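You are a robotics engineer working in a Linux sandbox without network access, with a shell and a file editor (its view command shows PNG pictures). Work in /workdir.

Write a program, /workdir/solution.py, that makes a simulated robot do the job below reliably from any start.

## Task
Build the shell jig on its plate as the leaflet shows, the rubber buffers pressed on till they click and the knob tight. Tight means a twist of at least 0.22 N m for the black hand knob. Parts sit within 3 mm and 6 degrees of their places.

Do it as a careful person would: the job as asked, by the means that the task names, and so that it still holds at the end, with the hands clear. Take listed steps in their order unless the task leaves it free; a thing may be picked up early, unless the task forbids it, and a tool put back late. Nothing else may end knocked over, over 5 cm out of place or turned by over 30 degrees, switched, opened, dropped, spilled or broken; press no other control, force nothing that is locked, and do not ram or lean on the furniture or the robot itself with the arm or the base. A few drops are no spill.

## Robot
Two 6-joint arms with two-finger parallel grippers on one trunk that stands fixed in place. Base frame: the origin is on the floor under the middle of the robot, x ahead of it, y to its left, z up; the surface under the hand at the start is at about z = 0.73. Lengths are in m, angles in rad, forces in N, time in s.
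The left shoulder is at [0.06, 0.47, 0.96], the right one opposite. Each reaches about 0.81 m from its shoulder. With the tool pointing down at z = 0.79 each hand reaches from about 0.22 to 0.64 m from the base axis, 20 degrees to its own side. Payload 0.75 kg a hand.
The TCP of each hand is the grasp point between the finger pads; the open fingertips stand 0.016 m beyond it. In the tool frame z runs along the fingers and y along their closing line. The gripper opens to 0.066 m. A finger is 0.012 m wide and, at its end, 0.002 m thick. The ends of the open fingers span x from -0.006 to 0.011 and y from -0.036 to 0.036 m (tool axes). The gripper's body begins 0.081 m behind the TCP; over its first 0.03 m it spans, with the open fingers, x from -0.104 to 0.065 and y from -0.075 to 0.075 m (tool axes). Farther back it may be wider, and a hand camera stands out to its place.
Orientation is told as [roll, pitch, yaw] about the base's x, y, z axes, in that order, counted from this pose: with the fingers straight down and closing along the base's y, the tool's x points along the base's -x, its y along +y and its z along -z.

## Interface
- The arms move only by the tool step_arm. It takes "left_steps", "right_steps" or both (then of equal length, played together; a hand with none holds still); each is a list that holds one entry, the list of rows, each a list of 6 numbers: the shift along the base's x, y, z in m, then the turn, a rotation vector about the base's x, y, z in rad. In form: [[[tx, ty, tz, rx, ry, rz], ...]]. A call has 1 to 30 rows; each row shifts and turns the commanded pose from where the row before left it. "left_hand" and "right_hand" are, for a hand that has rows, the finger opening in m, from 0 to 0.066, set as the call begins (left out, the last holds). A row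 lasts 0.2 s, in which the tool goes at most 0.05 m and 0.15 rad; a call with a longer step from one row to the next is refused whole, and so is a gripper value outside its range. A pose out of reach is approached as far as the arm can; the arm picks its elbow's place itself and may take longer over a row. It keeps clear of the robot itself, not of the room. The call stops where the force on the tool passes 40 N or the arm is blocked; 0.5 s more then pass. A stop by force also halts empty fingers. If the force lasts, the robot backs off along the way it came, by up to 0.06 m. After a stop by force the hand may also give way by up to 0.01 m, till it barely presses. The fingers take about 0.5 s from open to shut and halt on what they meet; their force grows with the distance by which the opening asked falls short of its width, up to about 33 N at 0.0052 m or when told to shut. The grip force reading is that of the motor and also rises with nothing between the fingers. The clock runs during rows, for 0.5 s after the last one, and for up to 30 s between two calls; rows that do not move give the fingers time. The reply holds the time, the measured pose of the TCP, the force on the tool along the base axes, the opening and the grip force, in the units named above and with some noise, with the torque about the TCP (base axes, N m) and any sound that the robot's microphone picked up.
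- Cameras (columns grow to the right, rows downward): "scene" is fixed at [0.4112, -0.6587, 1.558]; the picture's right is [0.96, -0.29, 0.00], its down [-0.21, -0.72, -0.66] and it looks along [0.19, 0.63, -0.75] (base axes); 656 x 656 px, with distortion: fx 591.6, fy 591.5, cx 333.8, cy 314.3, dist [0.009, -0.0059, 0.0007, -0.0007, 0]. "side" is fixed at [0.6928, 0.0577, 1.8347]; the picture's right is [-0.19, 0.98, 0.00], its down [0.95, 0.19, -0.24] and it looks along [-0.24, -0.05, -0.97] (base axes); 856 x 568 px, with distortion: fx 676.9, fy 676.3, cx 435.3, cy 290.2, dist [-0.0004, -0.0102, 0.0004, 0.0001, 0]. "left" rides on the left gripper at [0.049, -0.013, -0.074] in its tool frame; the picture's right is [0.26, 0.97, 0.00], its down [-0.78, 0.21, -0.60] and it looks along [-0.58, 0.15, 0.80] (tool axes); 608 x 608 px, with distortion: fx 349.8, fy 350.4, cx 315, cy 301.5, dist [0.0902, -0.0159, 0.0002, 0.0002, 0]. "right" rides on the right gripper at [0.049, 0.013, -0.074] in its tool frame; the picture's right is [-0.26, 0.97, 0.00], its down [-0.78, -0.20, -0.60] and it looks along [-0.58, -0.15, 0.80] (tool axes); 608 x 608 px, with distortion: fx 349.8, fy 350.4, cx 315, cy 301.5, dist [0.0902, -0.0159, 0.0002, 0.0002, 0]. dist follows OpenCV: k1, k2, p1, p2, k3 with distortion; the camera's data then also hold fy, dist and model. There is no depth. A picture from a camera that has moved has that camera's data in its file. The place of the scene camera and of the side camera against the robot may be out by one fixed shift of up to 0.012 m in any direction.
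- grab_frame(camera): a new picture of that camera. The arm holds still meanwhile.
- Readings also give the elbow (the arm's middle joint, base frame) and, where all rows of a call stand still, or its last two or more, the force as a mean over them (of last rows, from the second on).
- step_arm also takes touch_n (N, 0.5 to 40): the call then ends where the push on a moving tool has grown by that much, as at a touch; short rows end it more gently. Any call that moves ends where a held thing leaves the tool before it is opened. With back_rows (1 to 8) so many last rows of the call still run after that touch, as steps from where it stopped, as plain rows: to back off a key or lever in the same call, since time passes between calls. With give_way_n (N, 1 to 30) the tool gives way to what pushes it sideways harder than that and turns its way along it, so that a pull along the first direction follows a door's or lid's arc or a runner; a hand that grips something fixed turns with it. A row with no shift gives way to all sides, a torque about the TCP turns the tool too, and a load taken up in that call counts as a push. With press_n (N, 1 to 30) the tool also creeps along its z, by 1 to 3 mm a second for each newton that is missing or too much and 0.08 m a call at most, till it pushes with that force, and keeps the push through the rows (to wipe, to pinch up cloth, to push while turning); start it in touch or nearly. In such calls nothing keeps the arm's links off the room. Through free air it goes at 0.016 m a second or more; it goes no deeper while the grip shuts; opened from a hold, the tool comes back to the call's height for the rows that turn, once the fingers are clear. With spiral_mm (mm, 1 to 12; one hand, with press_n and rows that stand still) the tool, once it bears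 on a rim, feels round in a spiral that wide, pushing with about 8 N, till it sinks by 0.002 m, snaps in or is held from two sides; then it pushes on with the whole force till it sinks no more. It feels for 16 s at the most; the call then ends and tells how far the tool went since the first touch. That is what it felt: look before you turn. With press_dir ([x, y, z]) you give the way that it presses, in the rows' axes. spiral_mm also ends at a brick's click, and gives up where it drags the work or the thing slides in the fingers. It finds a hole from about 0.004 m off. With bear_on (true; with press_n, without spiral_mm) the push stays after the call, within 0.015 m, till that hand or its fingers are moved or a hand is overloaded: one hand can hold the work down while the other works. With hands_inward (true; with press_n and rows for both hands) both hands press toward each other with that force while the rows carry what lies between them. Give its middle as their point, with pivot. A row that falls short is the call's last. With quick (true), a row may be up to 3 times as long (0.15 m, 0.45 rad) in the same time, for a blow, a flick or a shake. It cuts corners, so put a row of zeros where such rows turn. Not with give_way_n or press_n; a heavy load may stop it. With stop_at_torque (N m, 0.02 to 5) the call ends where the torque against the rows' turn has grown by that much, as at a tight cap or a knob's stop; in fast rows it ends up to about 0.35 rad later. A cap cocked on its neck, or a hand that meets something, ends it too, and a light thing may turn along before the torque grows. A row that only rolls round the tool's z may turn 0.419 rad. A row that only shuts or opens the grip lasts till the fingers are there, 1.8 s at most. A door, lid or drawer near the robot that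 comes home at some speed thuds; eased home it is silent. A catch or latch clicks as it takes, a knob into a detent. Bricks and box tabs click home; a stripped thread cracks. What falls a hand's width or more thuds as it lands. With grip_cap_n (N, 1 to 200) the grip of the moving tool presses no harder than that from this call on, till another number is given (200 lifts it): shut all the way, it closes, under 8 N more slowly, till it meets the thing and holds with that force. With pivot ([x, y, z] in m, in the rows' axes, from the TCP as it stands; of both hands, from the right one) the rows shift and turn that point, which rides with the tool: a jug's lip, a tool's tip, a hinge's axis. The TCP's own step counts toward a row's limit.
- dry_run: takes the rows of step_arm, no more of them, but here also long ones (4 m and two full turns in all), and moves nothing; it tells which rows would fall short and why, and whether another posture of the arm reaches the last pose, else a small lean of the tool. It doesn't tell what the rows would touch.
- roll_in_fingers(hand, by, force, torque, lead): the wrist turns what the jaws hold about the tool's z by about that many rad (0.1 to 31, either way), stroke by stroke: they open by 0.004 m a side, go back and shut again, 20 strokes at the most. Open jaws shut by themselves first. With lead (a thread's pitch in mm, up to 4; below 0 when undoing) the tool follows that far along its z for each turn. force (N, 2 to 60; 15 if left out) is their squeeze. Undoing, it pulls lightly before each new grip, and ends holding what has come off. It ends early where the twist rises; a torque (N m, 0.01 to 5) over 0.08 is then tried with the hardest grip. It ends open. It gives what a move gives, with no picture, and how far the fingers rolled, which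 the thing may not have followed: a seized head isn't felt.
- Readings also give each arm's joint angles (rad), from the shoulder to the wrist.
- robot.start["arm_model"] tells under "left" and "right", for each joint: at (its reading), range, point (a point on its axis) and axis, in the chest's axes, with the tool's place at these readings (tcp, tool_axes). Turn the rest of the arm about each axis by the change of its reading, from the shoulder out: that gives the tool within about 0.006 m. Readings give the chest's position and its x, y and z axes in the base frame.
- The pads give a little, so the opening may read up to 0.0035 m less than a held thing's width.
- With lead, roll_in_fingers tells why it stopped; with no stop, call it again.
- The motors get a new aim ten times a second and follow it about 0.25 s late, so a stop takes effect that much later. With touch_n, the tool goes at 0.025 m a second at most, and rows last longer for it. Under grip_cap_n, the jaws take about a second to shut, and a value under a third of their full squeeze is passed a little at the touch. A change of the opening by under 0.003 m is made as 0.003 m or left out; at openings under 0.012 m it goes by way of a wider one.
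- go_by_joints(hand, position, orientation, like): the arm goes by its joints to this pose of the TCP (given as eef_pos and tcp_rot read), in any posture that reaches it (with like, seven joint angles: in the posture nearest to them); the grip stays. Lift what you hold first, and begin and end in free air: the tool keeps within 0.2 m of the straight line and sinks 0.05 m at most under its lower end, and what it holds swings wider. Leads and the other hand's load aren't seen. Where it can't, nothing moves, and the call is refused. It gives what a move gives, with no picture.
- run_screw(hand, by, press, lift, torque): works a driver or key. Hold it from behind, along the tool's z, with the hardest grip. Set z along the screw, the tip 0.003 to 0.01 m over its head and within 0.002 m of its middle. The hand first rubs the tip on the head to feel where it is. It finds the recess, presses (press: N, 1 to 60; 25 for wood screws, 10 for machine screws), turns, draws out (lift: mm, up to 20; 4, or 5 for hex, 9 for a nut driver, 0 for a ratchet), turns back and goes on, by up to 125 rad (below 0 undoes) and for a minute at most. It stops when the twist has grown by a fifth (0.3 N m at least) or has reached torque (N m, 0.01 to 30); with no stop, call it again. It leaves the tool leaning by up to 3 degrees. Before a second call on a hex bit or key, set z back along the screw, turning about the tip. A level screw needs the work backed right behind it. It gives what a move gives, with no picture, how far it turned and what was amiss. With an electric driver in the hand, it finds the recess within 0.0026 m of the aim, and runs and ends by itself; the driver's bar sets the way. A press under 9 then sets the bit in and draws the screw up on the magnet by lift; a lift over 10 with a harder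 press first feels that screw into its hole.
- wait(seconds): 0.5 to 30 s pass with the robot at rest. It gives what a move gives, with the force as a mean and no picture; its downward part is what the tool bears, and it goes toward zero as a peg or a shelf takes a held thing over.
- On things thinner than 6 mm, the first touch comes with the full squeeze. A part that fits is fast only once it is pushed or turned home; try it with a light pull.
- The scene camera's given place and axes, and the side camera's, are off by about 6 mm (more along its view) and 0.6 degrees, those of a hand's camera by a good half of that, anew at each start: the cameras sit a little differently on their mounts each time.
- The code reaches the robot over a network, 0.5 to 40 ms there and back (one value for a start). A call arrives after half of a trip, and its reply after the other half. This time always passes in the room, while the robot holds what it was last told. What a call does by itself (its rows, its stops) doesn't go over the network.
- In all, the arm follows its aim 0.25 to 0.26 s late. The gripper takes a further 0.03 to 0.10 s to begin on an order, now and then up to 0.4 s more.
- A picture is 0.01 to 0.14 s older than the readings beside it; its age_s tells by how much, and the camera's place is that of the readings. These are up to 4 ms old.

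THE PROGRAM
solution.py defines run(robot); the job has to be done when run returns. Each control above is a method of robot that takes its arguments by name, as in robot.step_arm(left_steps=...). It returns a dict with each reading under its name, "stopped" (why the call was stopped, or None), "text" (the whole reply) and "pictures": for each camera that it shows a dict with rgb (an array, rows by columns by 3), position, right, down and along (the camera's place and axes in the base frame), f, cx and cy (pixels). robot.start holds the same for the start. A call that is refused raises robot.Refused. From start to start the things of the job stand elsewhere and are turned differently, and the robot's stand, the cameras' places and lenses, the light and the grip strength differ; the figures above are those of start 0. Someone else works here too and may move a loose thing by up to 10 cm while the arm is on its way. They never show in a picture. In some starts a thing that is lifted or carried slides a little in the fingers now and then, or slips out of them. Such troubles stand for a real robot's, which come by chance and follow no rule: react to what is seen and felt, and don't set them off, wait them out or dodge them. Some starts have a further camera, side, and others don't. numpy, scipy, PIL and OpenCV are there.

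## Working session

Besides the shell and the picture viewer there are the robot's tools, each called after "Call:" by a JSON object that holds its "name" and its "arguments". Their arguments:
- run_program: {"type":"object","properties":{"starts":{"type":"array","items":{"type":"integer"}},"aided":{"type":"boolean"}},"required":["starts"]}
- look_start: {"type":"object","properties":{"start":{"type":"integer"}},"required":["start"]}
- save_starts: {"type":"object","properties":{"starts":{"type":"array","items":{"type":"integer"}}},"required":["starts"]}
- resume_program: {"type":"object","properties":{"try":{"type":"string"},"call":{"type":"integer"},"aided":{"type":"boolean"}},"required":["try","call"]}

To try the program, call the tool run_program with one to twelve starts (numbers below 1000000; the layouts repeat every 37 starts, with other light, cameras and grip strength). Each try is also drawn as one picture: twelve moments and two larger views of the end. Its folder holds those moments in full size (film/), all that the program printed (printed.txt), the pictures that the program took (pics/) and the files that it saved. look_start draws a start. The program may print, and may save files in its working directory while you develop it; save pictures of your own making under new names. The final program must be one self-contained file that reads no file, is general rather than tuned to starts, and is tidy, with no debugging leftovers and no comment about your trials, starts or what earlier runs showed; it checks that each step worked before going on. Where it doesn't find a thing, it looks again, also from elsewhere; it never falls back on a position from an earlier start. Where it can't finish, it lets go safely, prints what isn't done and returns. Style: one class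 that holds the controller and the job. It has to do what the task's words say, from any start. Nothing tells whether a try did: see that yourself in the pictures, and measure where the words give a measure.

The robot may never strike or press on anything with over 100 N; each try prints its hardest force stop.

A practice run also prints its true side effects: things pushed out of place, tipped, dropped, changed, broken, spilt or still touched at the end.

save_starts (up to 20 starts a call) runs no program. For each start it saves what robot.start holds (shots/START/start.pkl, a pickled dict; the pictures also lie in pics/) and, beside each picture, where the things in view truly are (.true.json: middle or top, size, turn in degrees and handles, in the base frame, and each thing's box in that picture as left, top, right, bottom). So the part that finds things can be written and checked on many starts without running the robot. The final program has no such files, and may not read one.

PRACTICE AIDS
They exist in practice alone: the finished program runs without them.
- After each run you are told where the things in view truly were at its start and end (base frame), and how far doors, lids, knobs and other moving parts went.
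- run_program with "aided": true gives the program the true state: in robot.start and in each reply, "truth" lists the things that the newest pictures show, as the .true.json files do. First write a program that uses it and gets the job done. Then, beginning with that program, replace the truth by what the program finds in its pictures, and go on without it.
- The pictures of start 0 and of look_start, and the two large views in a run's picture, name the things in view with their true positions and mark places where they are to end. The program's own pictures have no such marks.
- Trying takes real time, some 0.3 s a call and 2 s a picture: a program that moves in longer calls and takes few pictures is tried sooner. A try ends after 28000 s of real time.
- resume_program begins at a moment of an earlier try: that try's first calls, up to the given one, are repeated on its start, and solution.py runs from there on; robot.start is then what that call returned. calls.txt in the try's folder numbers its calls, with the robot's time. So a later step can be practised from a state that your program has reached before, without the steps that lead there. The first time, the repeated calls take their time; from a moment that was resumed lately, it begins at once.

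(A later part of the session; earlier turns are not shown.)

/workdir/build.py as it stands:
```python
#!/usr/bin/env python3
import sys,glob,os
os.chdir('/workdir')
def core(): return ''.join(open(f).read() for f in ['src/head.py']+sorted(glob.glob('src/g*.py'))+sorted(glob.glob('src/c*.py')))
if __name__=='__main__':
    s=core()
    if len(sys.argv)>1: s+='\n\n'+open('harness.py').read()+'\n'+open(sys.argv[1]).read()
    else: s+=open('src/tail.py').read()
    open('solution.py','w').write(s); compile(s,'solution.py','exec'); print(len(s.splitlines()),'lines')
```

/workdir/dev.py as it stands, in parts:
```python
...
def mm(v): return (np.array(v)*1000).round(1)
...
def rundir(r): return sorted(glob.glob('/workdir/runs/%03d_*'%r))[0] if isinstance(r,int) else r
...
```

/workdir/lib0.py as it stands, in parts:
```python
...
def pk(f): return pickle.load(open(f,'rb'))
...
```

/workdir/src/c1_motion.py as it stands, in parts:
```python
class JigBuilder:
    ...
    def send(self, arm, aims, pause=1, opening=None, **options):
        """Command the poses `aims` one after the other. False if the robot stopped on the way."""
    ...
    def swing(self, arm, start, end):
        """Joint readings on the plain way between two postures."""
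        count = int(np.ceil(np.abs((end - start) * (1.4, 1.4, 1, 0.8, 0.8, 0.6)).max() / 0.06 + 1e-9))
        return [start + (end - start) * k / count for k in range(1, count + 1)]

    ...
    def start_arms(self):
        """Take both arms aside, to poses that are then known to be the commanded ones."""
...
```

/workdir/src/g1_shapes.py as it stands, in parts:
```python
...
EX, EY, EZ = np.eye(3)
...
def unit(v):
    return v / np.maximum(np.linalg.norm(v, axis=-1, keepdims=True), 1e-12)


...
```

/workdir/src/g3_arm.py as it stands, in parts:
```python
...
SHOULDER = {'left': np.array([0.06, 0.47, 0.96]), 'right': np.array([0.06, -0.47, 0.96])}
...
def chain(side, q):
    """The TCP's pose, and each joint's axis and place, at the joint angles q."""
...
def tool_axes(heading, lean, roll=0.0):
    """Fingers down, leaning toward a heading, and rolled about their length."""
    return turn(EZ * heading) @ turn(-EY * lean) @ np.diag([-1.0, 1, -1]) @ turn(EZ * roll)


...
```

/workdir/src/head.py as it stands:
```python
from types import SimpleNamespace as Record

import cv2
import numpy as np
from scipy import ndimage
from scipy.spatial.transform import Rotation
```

```bash
cd /workdir && cat > t.py <<'E'
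from dev import *
R=pk(rundir(9)+'/rec.pkl'); L=pk(rundir(9)+'/dev.pkl')['log'][2:]
print(len(R),len(L))
q0=R[0][1]
X=[];Y=[]
for (tag,aim,q,F,M,t),(nm,k,r) in zip(R,L):
    T,ax,pl=chain('right',q); A=chain('right',aim)[0]
    p=np.array(r['right_eef_pos']); u=unit((p-SHOULDER['right'])*(1,1,0)); B=np.array([u,np.cross(EZ,u),EZ])
    tw=np.cross(ax,pl[4]-pl)@np.array(F)
    rp=Rotation.from_matrix(A[:3,:3]@tool_axes(0,0).T).as_euler('xyz')
    print('%2d'%tag,'e',' '.join('%4.0f'%x for x in mm(aim-q)),'| p-fk',' '.join('%4.1f'%x for x in mm(B@(p-T[:3,3]))),'| p-aim',' '.join('%5.1f'%x for x in mm(B@(p-A[:3,3]))),'| F',' '.join('%5.1f'%x for x in B@F),'| M',' '.join('%5.2f'%x for x in B@M),'| tw',' '.join('%5.2f'%x for x in tw[:3]),'|',' '.join('%.1f'%x for x in mm(A[:3,3])),' '.join('%.1f'%x for x in mm(rp)))
E
python3 t.py | awk 'NR<45 || (NR>96 && NR<146)'
```

```text
143 143
-1 e   -2    0  -27    4    3    0 | p-fk  0.1 -0.4  0.2 | p-aim  -5.3   0.2  -9.2 | F -16.2   0.7  -0.4 | M -0.07  0.29  0.02 | tw  0.11 -2.37  0.63 | 503.4 -72.3 937.0 186.1 -246.0 354.4
 1 e   -2   -9  -12    1   -4   -2 | p-fk  0.4 -0.5  0.2 | p-aim  -3.3   0.7  -9.7 | F -17.5   0.8  -3.3 | M -0.13 -0.25 -0.01 | tw  0.17 -0.98  1.53 | 503.3 -72.3 935.3 185.1 -243.2 354.6
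 1 e   -2   -8  -10    1   -6   -2 | p-fk  0.5 -0.3  0.5 | p-aim  -3.1   0.8  -8.1 | F -11.3  -0.1  -0.2 | M -0.08  0.10  0.00 | tw -0.24 -1.66  0.41 | 503.2 -72.4 933.5 184.0 -240.3 354.9
 1 e   -2   -5  -10    1   -4   -2 | p-fk  0.4 -0.4  0.1 | p-aim  -2.8   0.8  -6.6 | F  -8.0   0.4   2.4 | M -0.11  0.28 -0.01 | tw  0.06 -2.55 -0.47 | 503.2 -72.4 931.7 183.0 -237.5 355.1
 1 e   -2   -4  -10    1    3   -2 | p-fk -0.1 -0.1  0.1 | p-aim  -1.8   1.0  -5.7 | F   2.8   0.2   4.2 | M -0.08  0.35  0.02 | tw  0.16 -1.84 -1.34 | 503.1 -72.5 929.9 182.0 -234.7 355.4
 1 e   -2   -8  -12    1   -3    0 | p-fk  0.6 -0.3  0.3 | p-aim  -2.9   0.8  -8.8 | F -15.4   0.2  -1.1 | M -0.13 -0.21  0.02 | tw -0.12 -1.73  0.85 | 503.0 -72.5 928.1 180.9 -231.9 355.6
 1 e   -2   -5  -12   -1    1    0 | p-fk  0.3 -0.5 -0.0 | p-aim  -2.4   0.9  -7.1 | F   4.4   0.3   4.3 | M -0.08  0.30  0.07 | tw  0.24 -1.66 -1.43 | 503.0 -72.6 926.3 179.9 -229.0 355.8
 1 e   -2   -2  -15   -1    8    0 | p-fk -0.4 -0.5 -0.8 | p-aim  -2.3   0.9  -6.8 | F  -2.6   0.2   2.0 | M -0.11  0.01 -0.01 | tw  0.07 -1.48 -0.50 | 502.9 -72.7 924.5 178.8 -226.2 356.1
 1 e   -2   -2  -15   -3    4    0 | p-fk -0.1 -0.7 -0.8 | p-aim  -2.8   1.1  -7.0 | F  -5.4   1.0   3.0 | M -0.13  0.16 -0.01 | tw  0.44 -2.44 -0.70 | 502.8 -72.7 922.8 177.8 -223.4 356.3
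 1 e   -2   -6  -15    1    4    0 | p-fk  0.0 -0.5  0.0 | p-aim  -2.9   0.6  -8.6 | F -15.2   0.7  -0.5 | M  0.10 -0.33 -0.05 | tw  0.16 -1.94  0.73 | 502.7 -72.8 921.0 176.8 -220.6 356.5
 1 e   -2   -5  -15    2    4    0 | p-fk  0.3 -0.4 -0.1 | p-aim  -2.6   0.4  -8.1 | F -12.0   1.2   0.2 | M  0.13  0.01  0.03 | tw  0.46 -1.84  0.40 | 502.6 -72.9 919.2 175.7 -217.7 356.7
 1 e   -2   -8  -15    2    3    0 | p-fk  0.3 -0.5 -0.1 | p-aim  -2.9   0.4 -10.0 | F -15.7   0.2  -2.6 | M  0.06 -0.31  0.00 | tw -0.17 -0.85  1.38 | 502.7 -72.8 921.0 176.8 -220.6 356.5
 1 e   -2  -11  -15    2    1    0 | p-fk  0.4 -0.4 -0.1 | p-aim  -3.3   0.5 -11.9 | F -15.2   0.2  -1.9 | M  0.07 -0.30 -0.02 | tw -0.11 -1.16  1.15 | 502.8 -72.7 922.8 177.8 -223.4 356.3
 1 e   -2  -14  -15    2    1    0 | p-fk  0.5 -0.5 -0.1 | p-aim  -3.4   0.4 -13.6 | F  -0.9  -0.1   1.1 | M -0.08  0.14  0.00 | tw -0.08 -0.73 -0.29 | 502.9 -72.7 924.5 178.8 -226.2 356.1
 1 e   -2  -17  -10    2   -4    0 | p-fk  0.3 -0.5  0.2 | p-aim  -3.5   0.4 -13.6 | F -15.5   1.2  -3.0 | M -0.05 -0.32 -0.01 | tw  0.37 -0.63  1.47 | 503.0 -72.6 926.3 179.9 -229.0 355.8
 1 e   -2  -20   -1    2  -11    0 | p-fk  0.5 -0.4  0.1 | p-aim  -2.6   0.6 -12.7 | F  -3.8   0.4  -0.1 | M -0.04  0.01  0.04 | tw  0.13 -0.52  0.16 | 503.0 -72.5 928.1 180.9 -231.9 355.6
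 1 e   -2  -23   -6   -1   -1    2 | p-fk  0.1 -0.7 -0.4 | p-aim  -2.3   0.8 -16.2 | F  10.7  -0.4   1.6 | M -0.09  0.29  0.03 | tw -0.01  0.70 -0.86 | 503.1 -72.5 929.9 182.0 -234.7 355.4
 1 e   -2  -26   -6   -1   -3    2 | p-fk  0.1 -0.7 -0.3 | p-aim  -2.8   0.8 -18.0 | F  -4.7  -0.0  -3.3 | M -0.11 -0.33 -0.03 | tw -0.10  1.10  1.15 | 503.2 -72.4 931.7 183.0 -237.5 355.1
 1 e   -2  -29   -6   -1   -8    2 | p-fk  0.2 -0.7  0.0 | p-aim  -3.7   0.9 -19.7 | F  -5.5   0.2  -4.3 | M -0.06 -0.31 -0.04 | tw  0.02  1.53  1.48 | 503.2 -72.4 933.5 184.0 -240.3 354.9
 1 e   -2  -32   -5   -1   -4    2 | p-fk  0.2 -0.7  0.5 | p-aim  -2.8   0.8 -20.5 | F  19.3  -1.9   0.8 | M  0.07  0.27  0.02 | tw -0.70  2.41 -0.93 | 503.3 -72.3 935.3 185.1 -243.2 354.6
 1 e   -2  -35   -5   -1   -3    2 | p-fk  0.1 -0.8  0.4 | p-aim  -2.8   0.7 -22.2 | F   8.4   0.1  -3.0 | M  0.05 -0.22 -0.01 | tw  0.19  2.87  0.59 | 503.4 -72.3 937.0 186.1 -246.0 354.4
 1 e   -2  -36   -5   -1   -8    2 | p-fk  0.1 -0.9 -0.6 | p-aim  -3.8   0.6 -24.1 | F   0.6  -0.3  -5.8 | M  0.07 -0.30 -0.03 | tw -0.13  3.24  1.71 | 503.4 -72.2 938.8 187.2 -248.8 354.1
 1 e   -2  -37   -5   -1   -6    2 | p-fk  0.3 -0.7  0.0 | p-aim  -3.1   0.9 -24.0 | F  22.5  -0.9   0.2 | M -0.04  0.27  0.03 | tw -0.10  3.25 -0.84 | 503.4 -72.2 940.6 188.2 -251.6 353.8
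 1 e    0  -39   -6   -1   -3    2 | p-fk  0.1  0.4 -0.1 | p-aim  -3.0   0.7 -25.5 | F  16.2  -0.6  -2.2 | M -0.09 -0.01 -0.07 | tw -0.05  3.62  0.09 | 503.5 -72.2 942.4 189.3 -254.4 353.6
 1 e    0  -42   -3   -1  -10    2 | p-fk  0.5  0.3  0.8 | p-aim  -3.3   0.7 -25.7 | F   0.6   0.5  -5.6 | M -0.06 -0.25 -0.01 | tw  0.30  3.13  1.65 | 503.5 -72.1 944.2 190.3 -257.3 353.3
 1 e    0  -36   -6   -1   -4    2 | p-fk -0.1  0.3 -0.6 | p-aim  -3.1   0.6 -24.3 | F  24.3   0.1   0.7 | M -0.07  0.31  0.01 | tw  0.47  3.36 -0.98 | 503.6 -72.1 946.0 191.4 -260.1 353.0
 1 e    0  -39   -8   -1   -3    2 | p-fk  0.2  0.3  0.3 | p-aim  -3.1   0.6 -25.9 | F   9.9   0.5  -4.2 | M -0.10 -0.21 -0.04 | tw  0.46  3.79  0.93 | 503.6 -72.1 947.8 192.5 -262.9 352.8
 1 e    0  -42   -6   -1  -10    2 | p-fk  0.3  0.0  0.2 | p-aim  -4.0   0.4 -27.4 | F  10.0  -1.3  -4.3 | M -0.08 -0.00  0.05 | tw -0.53  3.87  0.96 | 503.6 -72.0 949.5 193.5 -265.7 352.5
 1 e    0  -40   -6   -1   -8    2 | p-fk  0.2  0.2  0.1 | p-aim  -3.4   0.6 -26.2 | F  15.7  -0.5  -2.2 | M -0.11 -0.03 -0.02 | tw -0.00  3.65  0.18 | 503.6 -72.0 951.3 194.6 -268.5 352.2
 1 e    0  -36  -10   -1   -3    3 | p-fk  0.2  0.1  0.6 | p-aim  -3.2   0.5 -24.5 | F  23.9  -1.5   0.6 | M -0.12  0.32  0.05 | tw -0.39  3.50 -0.88 | 503.7 -72.0 953.1 195.6 -271.4 351.9
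 1 e    0  -39  -10   -1   -3    3 | p-fk  0.1  0.1  0.7 | p-aim  -3.3   0.4 -26.2 | F   9.6  -0.3  -5.1 | M -0.10 -0.30 -0.01 | tw -0.01  4.29  1.24 | 503.7 -72.0 954.9 196.7 -274.2 351.6
 1 e    0  -34  -10   -1   -3    3 | p-fk  0.0  0.1 -0.2 | p-aim  -3.3   0.4 -24.1 | F  18.2  -0.8  -0.9 | M -0.08  0.18  0.03 | tw -0.11  3.42 -0.26 | 503.7 -72.0 953.1 195.6 -271.4 351.9
 1 e    0  -31  -12   -1    1    3 | p-fk  0.1  0.2 -0.0 | p-aim  -2.9   0.5 -22.6 | F  21.8  -0.7   1.0 | M -0.08  0.31  0.03 | tw -0.03  2.95 -0.94 | 503.6 -72.0 951.3 194.6 -268.5 352.2
 1 e    0  -28  -10   -3   -4    3 | p-fk  0.0  0.2 -0.2 | p-aim  -3.4   0.9 -20.5 | F   0.2  -0.6  -2.3 | M -0.08 -0.15  0.00 | tw -0.33  1.28  0.68 | 503.6 -72.0 949.5 193.5 -265.7 352.5
 1 e    0  -25  -10   -3   -3    3 | p-fk  0.3  0.2  0.1 | p-aim  -3.0   0.9 -18.5 | F  13.4  -0.4   1.5 | M -0.10  0.33 -0.01 | tw  0.04  1.35 -0.83 | 503.6 -72.1 947.8 192.5 -262.9 352.8
 1 e    0  -22  -15   -3    3    3 | p-fk  0.1  0.3  0.2 | p-aim  -3.0   0.9 -18.0 | F  16.0  -0.4   1.4 | M -0.10  0.28  0.00 | tw  0.05  1.80 -0.90 | 503.6 -72.1 946.0 191.4 -260.1 353.0
 1 e    0  -19  -17   -3   -1    3 | p-fk  0.3  0.4  0.6 | p-aim  -4.0   1.1 -16.7 | F  -7.0   0.3  -3.4 | M -0.08 -0.32 -0.02 | tw  0.02  0.72  1.23 | 503.5 -72.1 944.2 190.3 -257.3 353.3
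 1 e    0  -16  -13   -3   -1    3 | p-fk -0.2  0.2 -0.1 | p-aim  -3.5   0.8 -14.2 | F  -9.4  -0.0  -2.8 | M -0.06 -0.01 -0.03 | tw -0.17  0.00  1.12 | 503.5 -72.2 942.4 189.3 -254.4 353.6
 1 e    0  -13  -13   -3    3    3 | p-fk -0.3  0.2 -0.1 | p-aim  -2.8   0.8 -12.2 | F   5.2  -0.4   2.3 | M  0.01  0.33  0.04 | tw -0.10 -0.41 -0.84 | 503.4 -72.2 940.6 188.2 -251.6 353.8
 1 e    0  -10   -6   -3   -6    3 | p-fk  0.1  0.1 -0.2 | p-aim  -2.6   0.7  -8.5 | F -15.6   0.3  -1.7 | M  0.09 -0.16 -0.02 | tw -0.11 -1.61  0.94 | 503.4 -72.2 938.8 187.2 -248.8 354.1
 1 e    0   -9   -6   -3   -6    3 | p-fk  0.4 -0.2  0.3 | p-aim  -2.3   0.5  -7.4 | F  -7.8   0.8   1.8 | M  0.08  0.28  0.05 | tw  0.29 -2.22 -0.32 | 503.4 -72.3 937.0 186.1 -246.0 354.4
11 e    0   -9   -8   -3   -1    3 | p-fk -0.1 -0.0 -0.5 | p-aim  -2.2   0.6  -8.6 | F   5.5  -0.9   3.0 | M  0.10  0.31  0.04 | tw -0.40 -0.73 -1.06 | 503.4 -72.3 937.0 186.1 -246.0 354.4
11 e    0   -9  -10   -3   -1    3 | p-fk  0.2  0.0 -0.3 | p-aim  -2.4   0.7  -9.1 | F   4.4  -1.0   2.5 | M  0.10  0.27  0.00 | tw -0.48 -0.63 -0.88 | 503.4 -72.3 937.0 186.1 -246.0 354.4
 0 e    2  -19   -8    1    1   -2 | p-fk  0.3 -0.2  0.3 | p-aim  -1.8  -1.2 -13.7 | F  -8.1   0.1  -2.8 | M  0.09 -0.31 -0.01 | tw -0.07  0.26  1.09 | 502.8 -71.6 937.0 186.1 -246.0 355.9
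 0 e    3  -19   -6    1   -1   -4 | p-fk -0.1  0.3 -0.3 | p-aim  -2.2  -1.6 -13.7 | F  -2.2  -0.4  -1.7 | M  0.01 -0.23 -0.02 | tw -0.26  0.57  0.58 | 502.2 -70.9 937.0 186.1 -246.0 357.4
 0 e    2  -19   -6    1   -1    0 | p-fk -0.1 -0.3 -0.3 | p-aim  -2.2  -1.9 -13.7 | F  10.3  -0.9   1.7 | M -0.08  0.21  0.03 | tw -0.34  0.69 -0.83 | 501.6 -70.3 937.0 186.1 -246.0 358.9
 0 e    4  -19   -8    1   -1    0 | p-fk  0.3  0.1  0.5 | p-aim  -2.2  -2.4 -13.6 | F   1.6  -0.3   0.6 | M -0.08  0.02  0.00 | tw -0.12 -0.07 -0.23 | 501.0 -69.6 937.0 186.1 -246.0 360.4
 0 e    4  -19   -8    1   -1    0 | p-fk  0.2  0.5  0.3 | p-aim  -2.3  -2.3 -13.8 | F  -3.2  -0.5  -1.4 | M -0.02 -0.07 -0.03 | tw -0.33  0.27  0.52 | 500.4 -69.0 937.0 186.1 -246.0 361.9
 0 e    4  -19   -8    1   -1    0 | p-fk  0.2 -0.0  0.1 | p-aim  -2.3  -2.5 -14.0 | F  11.8  -1.3   3.0 | M -0.02  0.28  0.08 | tw -0.48  0.21 -1.27 | 499.8 -68.3 937.0 186.1 -246.0 363.4
 0 e    2  -19   -8    1   -1    0 | p-fk  0.2 -0.0  0.0 | p-aim  -2.3  -1.6 -14.1 | F   8.9  -0.5   1.8 | M -0.03  0.23  0.05 | tw -0.11  0.40 -0.82 | 500.4 -69.0 937.0 186.1 -246.0 361.9
 0 e    1  -19   -8    1   -1    0 | p-fk  0.1  0.1  0.0 | p-aim  -2.4  -0.6 -14.1 | F   3.9  -0.2   0.6 | M -0.03  0.08  0.03 | tw -0.02  0.28 -0.30 | 501.0 -69.6 937.0 186.1 -246.0 360.4
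 0 e   -0  -19  -10    1   -1    0 | p-fk  0.3  0.0  0.3 | p-aim  -2.7   0.3 -14.5 | F  12.5  -0.2   1.9 | M -0.06  0.30  0.04 | tw  0.12  0.91 -0.97 | 501.6 -70.3 937.0 186.1 -246.0 358.9
 0 e   -2  -19  -10    1   -1    0 | p-fk  0.3  0.0  0.3 | p-aim  -2.7   1.1 -14.5 | F  -5.8   1.1  -1.6 | M -0.11 -0.18 -0.03 | tw  0.48 -0.03  0.67 | 502.2 -70.9 937.0 186.1 -246.0 357.4
 0 e   -2  -19  -10    1   -1    3 | p-fk  0.5  0.4  0.6 | p-aim  -2.5   1.2 -14.2 | F   3.5   0.0   0.4 | M -0.08 -0.01 -0.02 | tw  0.08  0.33 -0.23 | 502.8 -71.6 937.0 186.1 -246.0 355.9
 0 e   -2  -19  -10    1   -1    2 | p-fk  0.4  0.3  0.6 | p-aim  -2.5   1.4 -14.2 | F  -0.1  -0.1  -1.1 | M  0.03 -0.15  0.03 | tw -0.04  0.58  0.33 | 503.4 -72.3 937.0 186.1 -246.0 354.4
 0 e   -4  -17  -10    1   -1    0 | p-fk  0.4  0.2 -0.6 | p-aim  -2.5   2.2 -14.3 | F  -0.9  -0.3  -1.4 | M  0.02 -0.18 -0.04 | tw -0.16  0.62  0.45 | 503.9 -72.9 937.0 186.1 -246.0 352.9
 0 e   -3  -17  -10    1   -1    0 | p-fk  0.5  0.0 -0.6 | p-aim  -2.4   1.7 -14.3 | F  -6.4   0.4  -2.1 | M  0.00 -0.31 -0.04 | tw  0.09  0.14  0.83 | 504.5 -73.6 937.0 186.1 -246.0 351.4
 0 e   -2  -17  -10    1   -1    0 | p-fk  0.2 -0.1 -0.5 | p-aim  -2.7   1.3 -14.2 | F  -7.4   1.0  -2.0 | M -0.05 -0.28 -0.06 | tw  0.41 -0.08  0.83 | 505.1 -74.3 937.0 186.1 -246.0 349.9
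 0 e   -2  -17  -10    1   -1    0 | p-fk  0.2  0.9 -0.4 | p-aim  -2.7   2.0 -14.1 | F  -0.0   0.4  -1.5 | M -0.05 -0.19 -0.06 | tw  0.23  0.80  0.45 | 505.7 -74.9 937.0 186.1 -246.0 348.4
 0 e   -2  -17  -10    1   -1    3 | p-fk  0.2  0.0 -0.3 | p-aim  -2.6   1.4 -14.0 | F  -7.2   0.3  -2.7 | M -0.04 -0.32 -0.02 | tw  0.03  0.33  1.04 | 506.3 -75.6 937.0 186.1 -246.0 346.9
 0 e   -4  -17   -8    1   -3    0 | p-fk  0.3 -0.1 -0.9 | p-aim  -2.6   2.3 -14.0 | F   0.5   0.1  -0.5 | M  0.04 -0.18  0.00 | tw  0.06  0.35  0.13 | 506.9 -76.3 937.0 186.1 -246.0 345.4
 0 e   -2  -17   -8    1   -3    0 | p-fk  0.3 -0.1 -0.8 | p-aim  -2.6   1.4 -13.9 | F   1.8   0.8  -0.7 | M -0.02 -0.18 -0.04 | tw  0.47  0.65  0.15 | 506.3 -75.6 937.0 186.1 -246.0 346.9
 0 e   -1  -17   -8    1   -3    0 | p-fk  0.1 -0.1 -0.8 | p-aim  -2.7   0.5 -13.9 | F  -6.9   0.9  -3.2 | M -0.01 -0.33 -0.05 | tw  0.39  0.65  1.17 | 505.7 -74.9 937.0 186.1 -246.0 348.4
 0 e    0  -17   -8    1   -3    0 | p-fk  0.2  0.0 -0.8 | p-aim  -2.6  -0.4 -13.9 | F   4.6  -0.5   1.0 | M -0.02  0.08  0.03 | tw -0.19  0.18 -0.44 | 505.1 -74.3 937.0 186.1 -246.0 349.9
 0 e    2  -17   -8    1   -3   -2 | p-fk  0.2  0.0 -0.8 | p-aim  -2.6  -1.3 -13.9 | F -11.6   0.4  -2.5 | M -0.03 -0.19 -0.01 | tw  0.01 -0.45  1.11 | 504.5 -73.6 937.0 186.1 -246.0 351.4
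 0 e    2  -17   -8    1   -3   -4 | p-fk  0.2  0.1 -0.7 | p-aim  -2.6  -1.5 -13.8 | F  -7.0   0.6  -2.5 | M -0.05 -0.17 -0.04 | tw  0.20  0.26  0.96 | 503.9 -72.9 937.0 186.1 -246.0 352.9
 0 e    4  -17   -8    1   -3    0 | p-fk  0.1  0.1 -0.5 | p-aim  -2.7  -2.3 -13.6 | F -10.2   0.5  -2.6 | M -0.07 -0.29 -0.03 | tw  0.12 -0.19  1.10 | 503.4 -72.3 937.0 186.1 -246.0 354.4
10 e    4  -17   -6    1   -3    0 | p-fk -0.2  0.1 -0.9 | p-aim  -2.5  -2.3 -13.3 | F  -6.8   0.2  -1.9 | M -0.08 -0.25 -0.05 | tw -0.02 -0.04  0.78 | 503.4 -72.3 937.0 186.1 -246.0 354.4
10 e    4  -19   -6   -1   -4    0 | p-fk  0.2 -0.1  0.5 | p-aim  -2.4  -2.2 -13.1 | F  -6.6  -0.0  -1.7 | M -0.09 -0.20 -0.06 | tw -0.13 -0.10  0.71 | 503.4 -72.3 937.0 186.1 -246.0 354.4
 3 e    4  -19   -6    2   -4    0 | p-fk  0.2  0.1  0.5 | p-aim  -2.4  -2.6 -13.2 | F  -9.4  -1.0  -1.3 | M -0.09 -0.18 -0.05 | tw -0.69 -0.76  0.68 | 503.0 -71.8 937.1 189.0 -245.0 353.4
 3 e    2  -19   -6    5   -4    0 | p-fk  0.2 -0.1  0.2 | p-aim  -2.5  -2.2 -13.6 | F  10.0   0.1   1.7 | M -0.01  0.22 -0.01 | tw  0.20  0.63 -0.82 | 502.6 -71.4 937.2 191.9 -243.9 352.5
 3 e    2  -19   -6    3   -4    0 | p-fk  0.0  0.2  0.4 | p-aim  -2.6  -1.4 -13.3 | F   0.5  -0.0   0.5 | M -0.09 -0.09  0.00 | tw -0.01 -0.19 -0.16 | 502.3 -71.0 937.2 194.8 -242.9 351.5
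 3 e    2  -19   -6    6   -4    0 | p-fk  0.1  0.3  0.4 | p-aim  -2.6  -1.9 -13.4 | F   0.8   0.3   0.2 | M -0.08 -0.08 -0.04 | tw  0.19  0.02 -0.09 | 501.9 -70.6 937.3 197.7 -241.9 350.6
 3 e    2  -19   -6    3   -6    0 | p-fk  0.1 -0.0  0.2 | p-aim  -2.9  -1.6 -13.5 | F -11.6  -0.2  -2.5 | M -0.11 -0.29 -0.02 | tw -0.32 -0.45  1.11 | 501.6 -70.1 937.3 200.6 -240.9 349.7
 3 e    2  -19   -6    0   -6    0 | p-fk  0.2  0.2  0.3 | p-aim  -2.8  -0.9 -13.4 | F  -0.4   0.1   0.4 | M -0.10 -0.10 -0.01 | tw  0.06 -0.28 -0.11 | 501.9 -70.6 937.3 197.7 -241.9 350.6
 3 e    2  -19   -6   -3   -6    0 | p-fk  0.2  0.2  0.3 | p-aim  -2.8  -0.3 -13.3 | F   0.5  -0.2  -0.3 | M -0.16 -0.06  0.01 | tw -0.09  0.24  0.07 | 502.3 -71.0 937.2 194.8 -242.9 351.5
 3 e    2  -19   -6    1   -6   -2 | p-fk  0.2  0.3  0.5 | p-aim  -2.8  -1.0 -13.3 | F   7.5  -0.8   2.2 | M  0.13  0.30  0.02 | tw -0.30 -0.02 -0.89 | 502.6 -71.4 937.2 191.9 -243.9 352.5
 3 e    2  -19   -6   -2   -4   -2 | p-fk  0.1  0.2  0.4 | p-aim  -2.6  -0.5 -13.2 | F   9.0  -0.2   2.2 | M  0.09  0.30  0.06 | tw  0.08  0.21 -0.94 | 503.0 -71.8 937.1 189.0 -245.0 353.4
 3 e    2  -19   -6   -5   -4   -2 | p-fk -0.0  0.3  0.3 | p-aim  -2.6   0.2 -13.2 | F   1.9  -0.5  -0.1 | M  0.08  0.15  0.01 | tw -0.22  0.35 -0.03 | 503.4 -72.3 937.0 186.1 -246.0 354.4
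 3 e    2  -19   -8   -2   -1   -2 | p-fk -0.0  0.0  0.1 | p-aim  -2.5  -0.7 -14.0 | F  11.7  -0.8   2.0 | M  0.10  0.30  0.02 | tw -0.25  0.74 -0.97 | 503.7 -72.7 937.0 183.2 -247.0 355.3
 3 e    2  -17  -10   -5   -1   -2 | p-fk  0.4  0.0 -0.4 | p-aim  -2.5  -0.1 -14.0 | F   5.7  -0.5   1.5 | M  0.10  0.27  0.00 | tw -0.19  0.08 -0.63 | 504.1 -73.1 936.9 180.3 -248.0 356.3
 3 e    2  -17  -10   -2    1   -2 | p-fk  0.1  0.2 -0.4 | p-aim  -2.4  -0.6 -14.0 | F   7.5  -0.6   1.7 | M  0.09  0.28  0.02 | tw -0.18  0.25 -0.75 | 504.4 -73.6 936.9 177.4 -249.0 357.2
 3 e    2  -17  -12   -5    3   -2 | p-fk -0.1  0.2 -0.5 | p-aim  -2.6   0.0 -14.6 | F  12.9  -1.8   2.7 | M  0.03  0.28  0.02 | tw -0.77  0.54 -1.22 | 504.8 -74.0 936.8 174.5 -250.0 358.2
 3 e    2  -17  -13   -4    3    2 | p-fk  0.3  0.3 -0.8 | p-aim  -2.5  -0.0 -15.3 | F  13.8  -0.5   2.8 | M  0.11  0.32 -0.02 | tw -0.07  0.63 -1.29 | 505.1 -74.4 936.8 171.6 -251.0 359.1
 3 e    2  -17  -13   -1    1    2 | p-fk  0.0  0.4 -0.8 | p-aim  -3.1  -0.6 -15.4 | F  -9.8   1.0  -3.7 | M -0.00 -0.30 -0.01 | tw  0.38  0.48  1.43 | 504.8 -74.0 936.8 174.5 -250.0 358.2
 3 e    2  -17  -13    2    1    2 | p-fk  0.1  0.4 -0.7 | p-aim  -3.1  -1.0 -15.4 | F  -8.1  -0.3  -3.3 | M -0.02 -0.29  0.02 | tw -0.27  0.53  1.25 | 504.4 -73.6 936.9 177.4 -249.0 357.2
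 3 e    2  -17  -13    5    1    2 | p-fk  0.1  0.4 -0.5 | p-aim  -3.1  -1.6 -15.2 | F  -9.0   0.7  -1.7 | M -0.01 -0.26  0.00 | tw  0.26 -0.47  0.80 | 504.1 -73.1 936.9 180.3 -248.0 356.3
 3 e    2  -17   -6    1  -10    0 | p-fk  0.2  0.4 -0.4 | p-aim  -3.6  -0.8 -13.2 | F -12.9   0.3  -2.6 | M -0.12 -0.27 -0.02 | tw -0.07 -0.61  1.17 | 503.7 -72.7 937.0 183.2 -247.0 355.3
 3 e    2  -17   -6    4  -10    0 | p-fk  0.2  0.4 -0.2 | p-aim  -3.5  -1.3 -13.0 | F -12.8  -0.1  -2.8 | M -0.14 -0.36 -0.03 | tw -0.26 -0.49  1.23 | 503.4 -72.3 937.0 186.1 -246.0 354.4
13 e    2  -17   -5    4  -10    0 | p-fk  0.3  0.6 -0.3 | p-aim  -3.2  -1.2 -12.7 | F -10.8   0.0  -3.4 | M -0.11 -0.25 -0.01 | tw -0.17  0.14  1.34 | 503.4 -72.3 937.0 186.1 -246.0 354.4
13 e    2  -17   -3    4  -11    0 | p-fk -0.0  0.5 -0.6 | p-aim  -3.3  -1.2 -12.4 | F  -9.2   0.4  -2.4 | M -0.09 -0.25  0.01 | tw  0.06 -0.14  0.99 | 503.4 -72.3 937.0 186.1 -246.0 354.4
```

```bash
cd /workdir && cat > e2.py <<'E'
def main(b):
    b.start_arms(); a=b.right
    q=np.array([0.7,0.7,0.95,0.1,1.2,0.3])
    b.send(a,[chain(a.side,x)[0] for x in b.swing(a,a.q,q)],pause=3)
    def note(tag):
        A=chain('right',q)[0]; p=np.array(b.reading['right_eef_pos']); u=unit((p-SHOULDER['right'])*(1,1,0)); B=np.array([u,np.cross(EZ,u),EZ])
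        print(tag,'e',' '.join('%4.0f'%x for x in mm(q-a.q)),'| p-aim',' '.join('%5.1f'%x for x in mm(B@(p-A[:3,3]))),'| F',' '.join('%5.1f'%x for x in B@b.reading['right_contact_force']),'| M',' '.join('%5.2f'%x for x in B@b.reading['right_moment']),b.reading['time_s'])
    for tag,k in (('G',dict(give_way_n=30)),('T',dict(touch_n=40)),('S',dict(stop_at_torque=5)),('P',{})):
        for j,st,n in ((0,0.0015,4),(1,0.003,3)):
            for d in [1]*n+[-1]*2*n+[1]*n:
                q[j]+=d*st
                try: b.send(a,[chain(a.side,q)[0]],pause=0,**k); note(tag+str(j))
                except b.robot.Refused as e: print(e); q[j]-=d*st; a.aim=chain(a.side,q)[0]; break
        if tag=='G': print(b.reading['text'])
E
./build.py e2.py
```

```text
961 lines
```

Call:
{"name": "run_program", "arguments": {"starts": [6]}}

```text
start 6: the program ran to its end; ended at 92 s after 115 calls; force stops 0; side effects: none; picture: runs/011_start6/film.png
truly, at the start (base frame, m): long rib middle [0.51, 0.418, 0.812], turned 0.0 degrees; long rib middle [0.51, 0.375, 0.812], turned 0.0 degrees; low cross rib middle [0.51, 0.332, 0.8], turned 0.0 degrees; tall cross rib middle [0.51, 0.289, 0.809], turned 0.0 degrees; low cross rib middle [0.51, 0.246, 0.8], turned 0.0 degrees; stop post middle [0.35, -0.166, 0.762], turned -108.0 degrees; heel pin middle [0.627, -0.369, 0.761], turned -58.0 degrees; brass sleeve middle [0.373, 0.034, 0.751], turned 18.0 degrees; clamp strap middle [0.482, -0.349, 0.748], turned -155.0 degrees; rubber buffer middle [0.362, -0.104, 0.75], turned 44.0 degrees; rubber buffer middle [0.344, -0.304, 0.75], turned -160.0 degrees; rubber buffer middle [0.559, -0.374, 0.75], turned -30.0 degrees; rubber buffer middle [0.386, -0.225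, 0.75], turned 58.0 degrees; rubber buffer middle [0.386, -0.37, 0.75], turned 172.0 degrees; rubber buffer middle [0.441, -0.225, 0.75], turned 58.0 degrees; black hand knob middle [0.49, -0.271, 0.754], turned -91.0 degrees
truly, at the end (base frame, m): long rib middle [0.51, 0.418, 0.812], turned 0.0 degrees; long rib middle [0.51, 0.375, 0.812], turned 0.0 degrees; low cross rib middle [0.51, 0.332, 0.8], turned 0.0 degrees; tall cross rib middle [0.51, 0.289, 0.809], turned 0.0 degrees; low cross rib middle [0.51, 0.246, 0.8], turned 0.0 degrees; stop post middle [0.35, -0.166, 0.762], turned -108.0 degrees; heel pin middle [0.627, -0.369, 0.761], turned -58.0 degrees; brass sleeve middle [0.373, 0.034, 0.751], turned 18.0 degrees; clamp strap middle [0.482, -0.349, 0.748], turned -155.0 degrees; rubber buffer middle [0.362, -0.104, 0.75], turned 44.0 degrees; rubber buffer middle [0.344, -0.304, 0.75], turned -160.0 degrees; rubber buffer middle [0.559, -0.374, 0.75], turned -30.0 degrees; rubber buffer middle [0.386, -0.225, 0.75], turned 58.0 degrees; rubber buffer middle [0.386, -0.37, 0.75], turned 172.0 degrees; rubber buffer middle [0.441, -0.225, 0.75], turned 58.0 degrees; black hand knob middle [0.49, -0.271, 0.754], turned -91.0 degrees
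2 -0.32 -0.04 75.0
P0 e   -0  -12  -17    1    1    0 | p-aim  -3.7   0.6 -13.5 | F  -4.4   0.1  -1.7 | M  0.02 -0.22 -0.01 75.8
P0 e   -2  -12  -17    1   -1    0 | p-aim  -3.9   1.4 -13.5 | F -11.0   0.2  -3.4 | M -0.06 -0.32 -0.05 76.5
P0 e   -4  -12  -17    1   -1    2 | p-aim  -3.8   1.7 -13.4 | F   5.4   0.6   1.3 | M -0.06  0.13  0.01 77.2
P0 e   -3  -12  -17   -1   -1    3 | p-aim  -4.0   2.2 -13.4 | F   3.6  -0.6   1.6 | M -0.06  0.12  0.02 77.9
P0 e   -4  -12  -17   -1   -1    0 | p-aim  -4.0   2.9 -13.4 | F   2.9  -0.3   1.5 | M  0.05  0.07  0.05 78.7
P0 e   -2  -12  -17    1   -1    0 | p-aim  -4.0   1.6 -13.2 | F  -7.6   0.2  -2.1 | M  0.00 -0.15 -0.01 79.4
P0 e   -0  -12  -17    1   -1    0 | p-aim  -3.8   0.6 -13.1 | F  -2.4  -0.6  -0.3 | M  0.03 -0.05  0.03 80.1
P0 e    1  -12  -17    1   -1    0 | p-aim  -3.8  -0.3 -13.1 | F  -1.4   0.1  -0.6 | M  0.06 -0.02  0.02 80.8
P0 e    2  -12  -17    1   -1   -2 | p-aim  -3.8  -1.2 -12.9 | F -13.1  -0.3  -2.8 | M -0.07 -0.30 -0.05 81.7
P0 e    4  -12  -15   -1   -1    3 | p-aim  -3.7  -2.0 -12.7 | F   7.8  -0.8   2.7 | M -0.06  0.24  0.07 82.4
P1 e    4   -9  -17   -1    1    3 | p-aim  -3.5  -2.0 -11.3 | F   8.7  -0.6   3.5 | M -0.04  0.29  0.01 83.1
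P1 e    4   -6  -19   -1    8    3 | p-aim  -3.0  -1.9 -10.4 | F   8.0  -0.5   2.9 | M -0.08  0.32  0.03 83.8
P1 e    4   -3  -24    1   11    2 | p-aim  -3.5  -1.8 -10.3 | F   2.7   0.2   1.9 | M  0.09  0.03  0.00 84.5
P1 e    2   -6  -24    1    8   -2 | p-aim  -4.0  -1.6 -12.2 | F -11.3   0.3  -2.7 | M  0.11 -0.28 -0.02 85.3
P1 e    2   -9  -24    1    6   -2 | p-aim  -4.2  -1.4 -14.0 | F  -6.9  -0.0  -2.3 | M  0.05 -0.29 -0.02 86.0
P1 e    2  -12  -22    1   -1   -2 | p-aim  -5.2  -1.1 -15.4 | F -10.6   0.1  -4.3 | M  0.05 -0.34 -0.02 86.7
P1 e    2  -15  -20    1   -1   -2 | p-aim  -4.8  -0.7 -16.1 | F -10.5  -0.5  -3.2 | M -0.10 -0.08  0.02 87.4
P1 e    2  -18  -10    1   -6   -2 | p-aim  -3.6  -1.0 -14.6 | F -12.8  -0.1  -2.9 | M -0.09 -0.35 -0.02 88.1
P1 e    2  -21  -10   -1   -6   -2 | p-aim  -3.5  -0.7 -16.2 | F   5.1  -0.6   0.4 | M -0.10  0.19  0.04 88.9
P1 e    2  -18  -12   -1    1   -2 | p-aim  -2.6  -0.8 -14.8 | F  11.3   0.2   2.4 | M -0.10  0.29  0.04 89.8
P1 e    2  -15  -22   -3    8    3 | p-aim  -3.6  -0.3 -16.4 | F  -8.3   0.6  -2.8 | M -0.08 -0.32 -0.03 90.9
P1 e    2  -12  -22   -3    8    3 | p-aim  -3.5  -0.4 -14.5 | F  -1.1   0.2  -0.8 | M -0.03 -0.00  0.00 91.6
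real 87 s, of it robot 86 s, calls 115, pictures 0, sim 92 s
```

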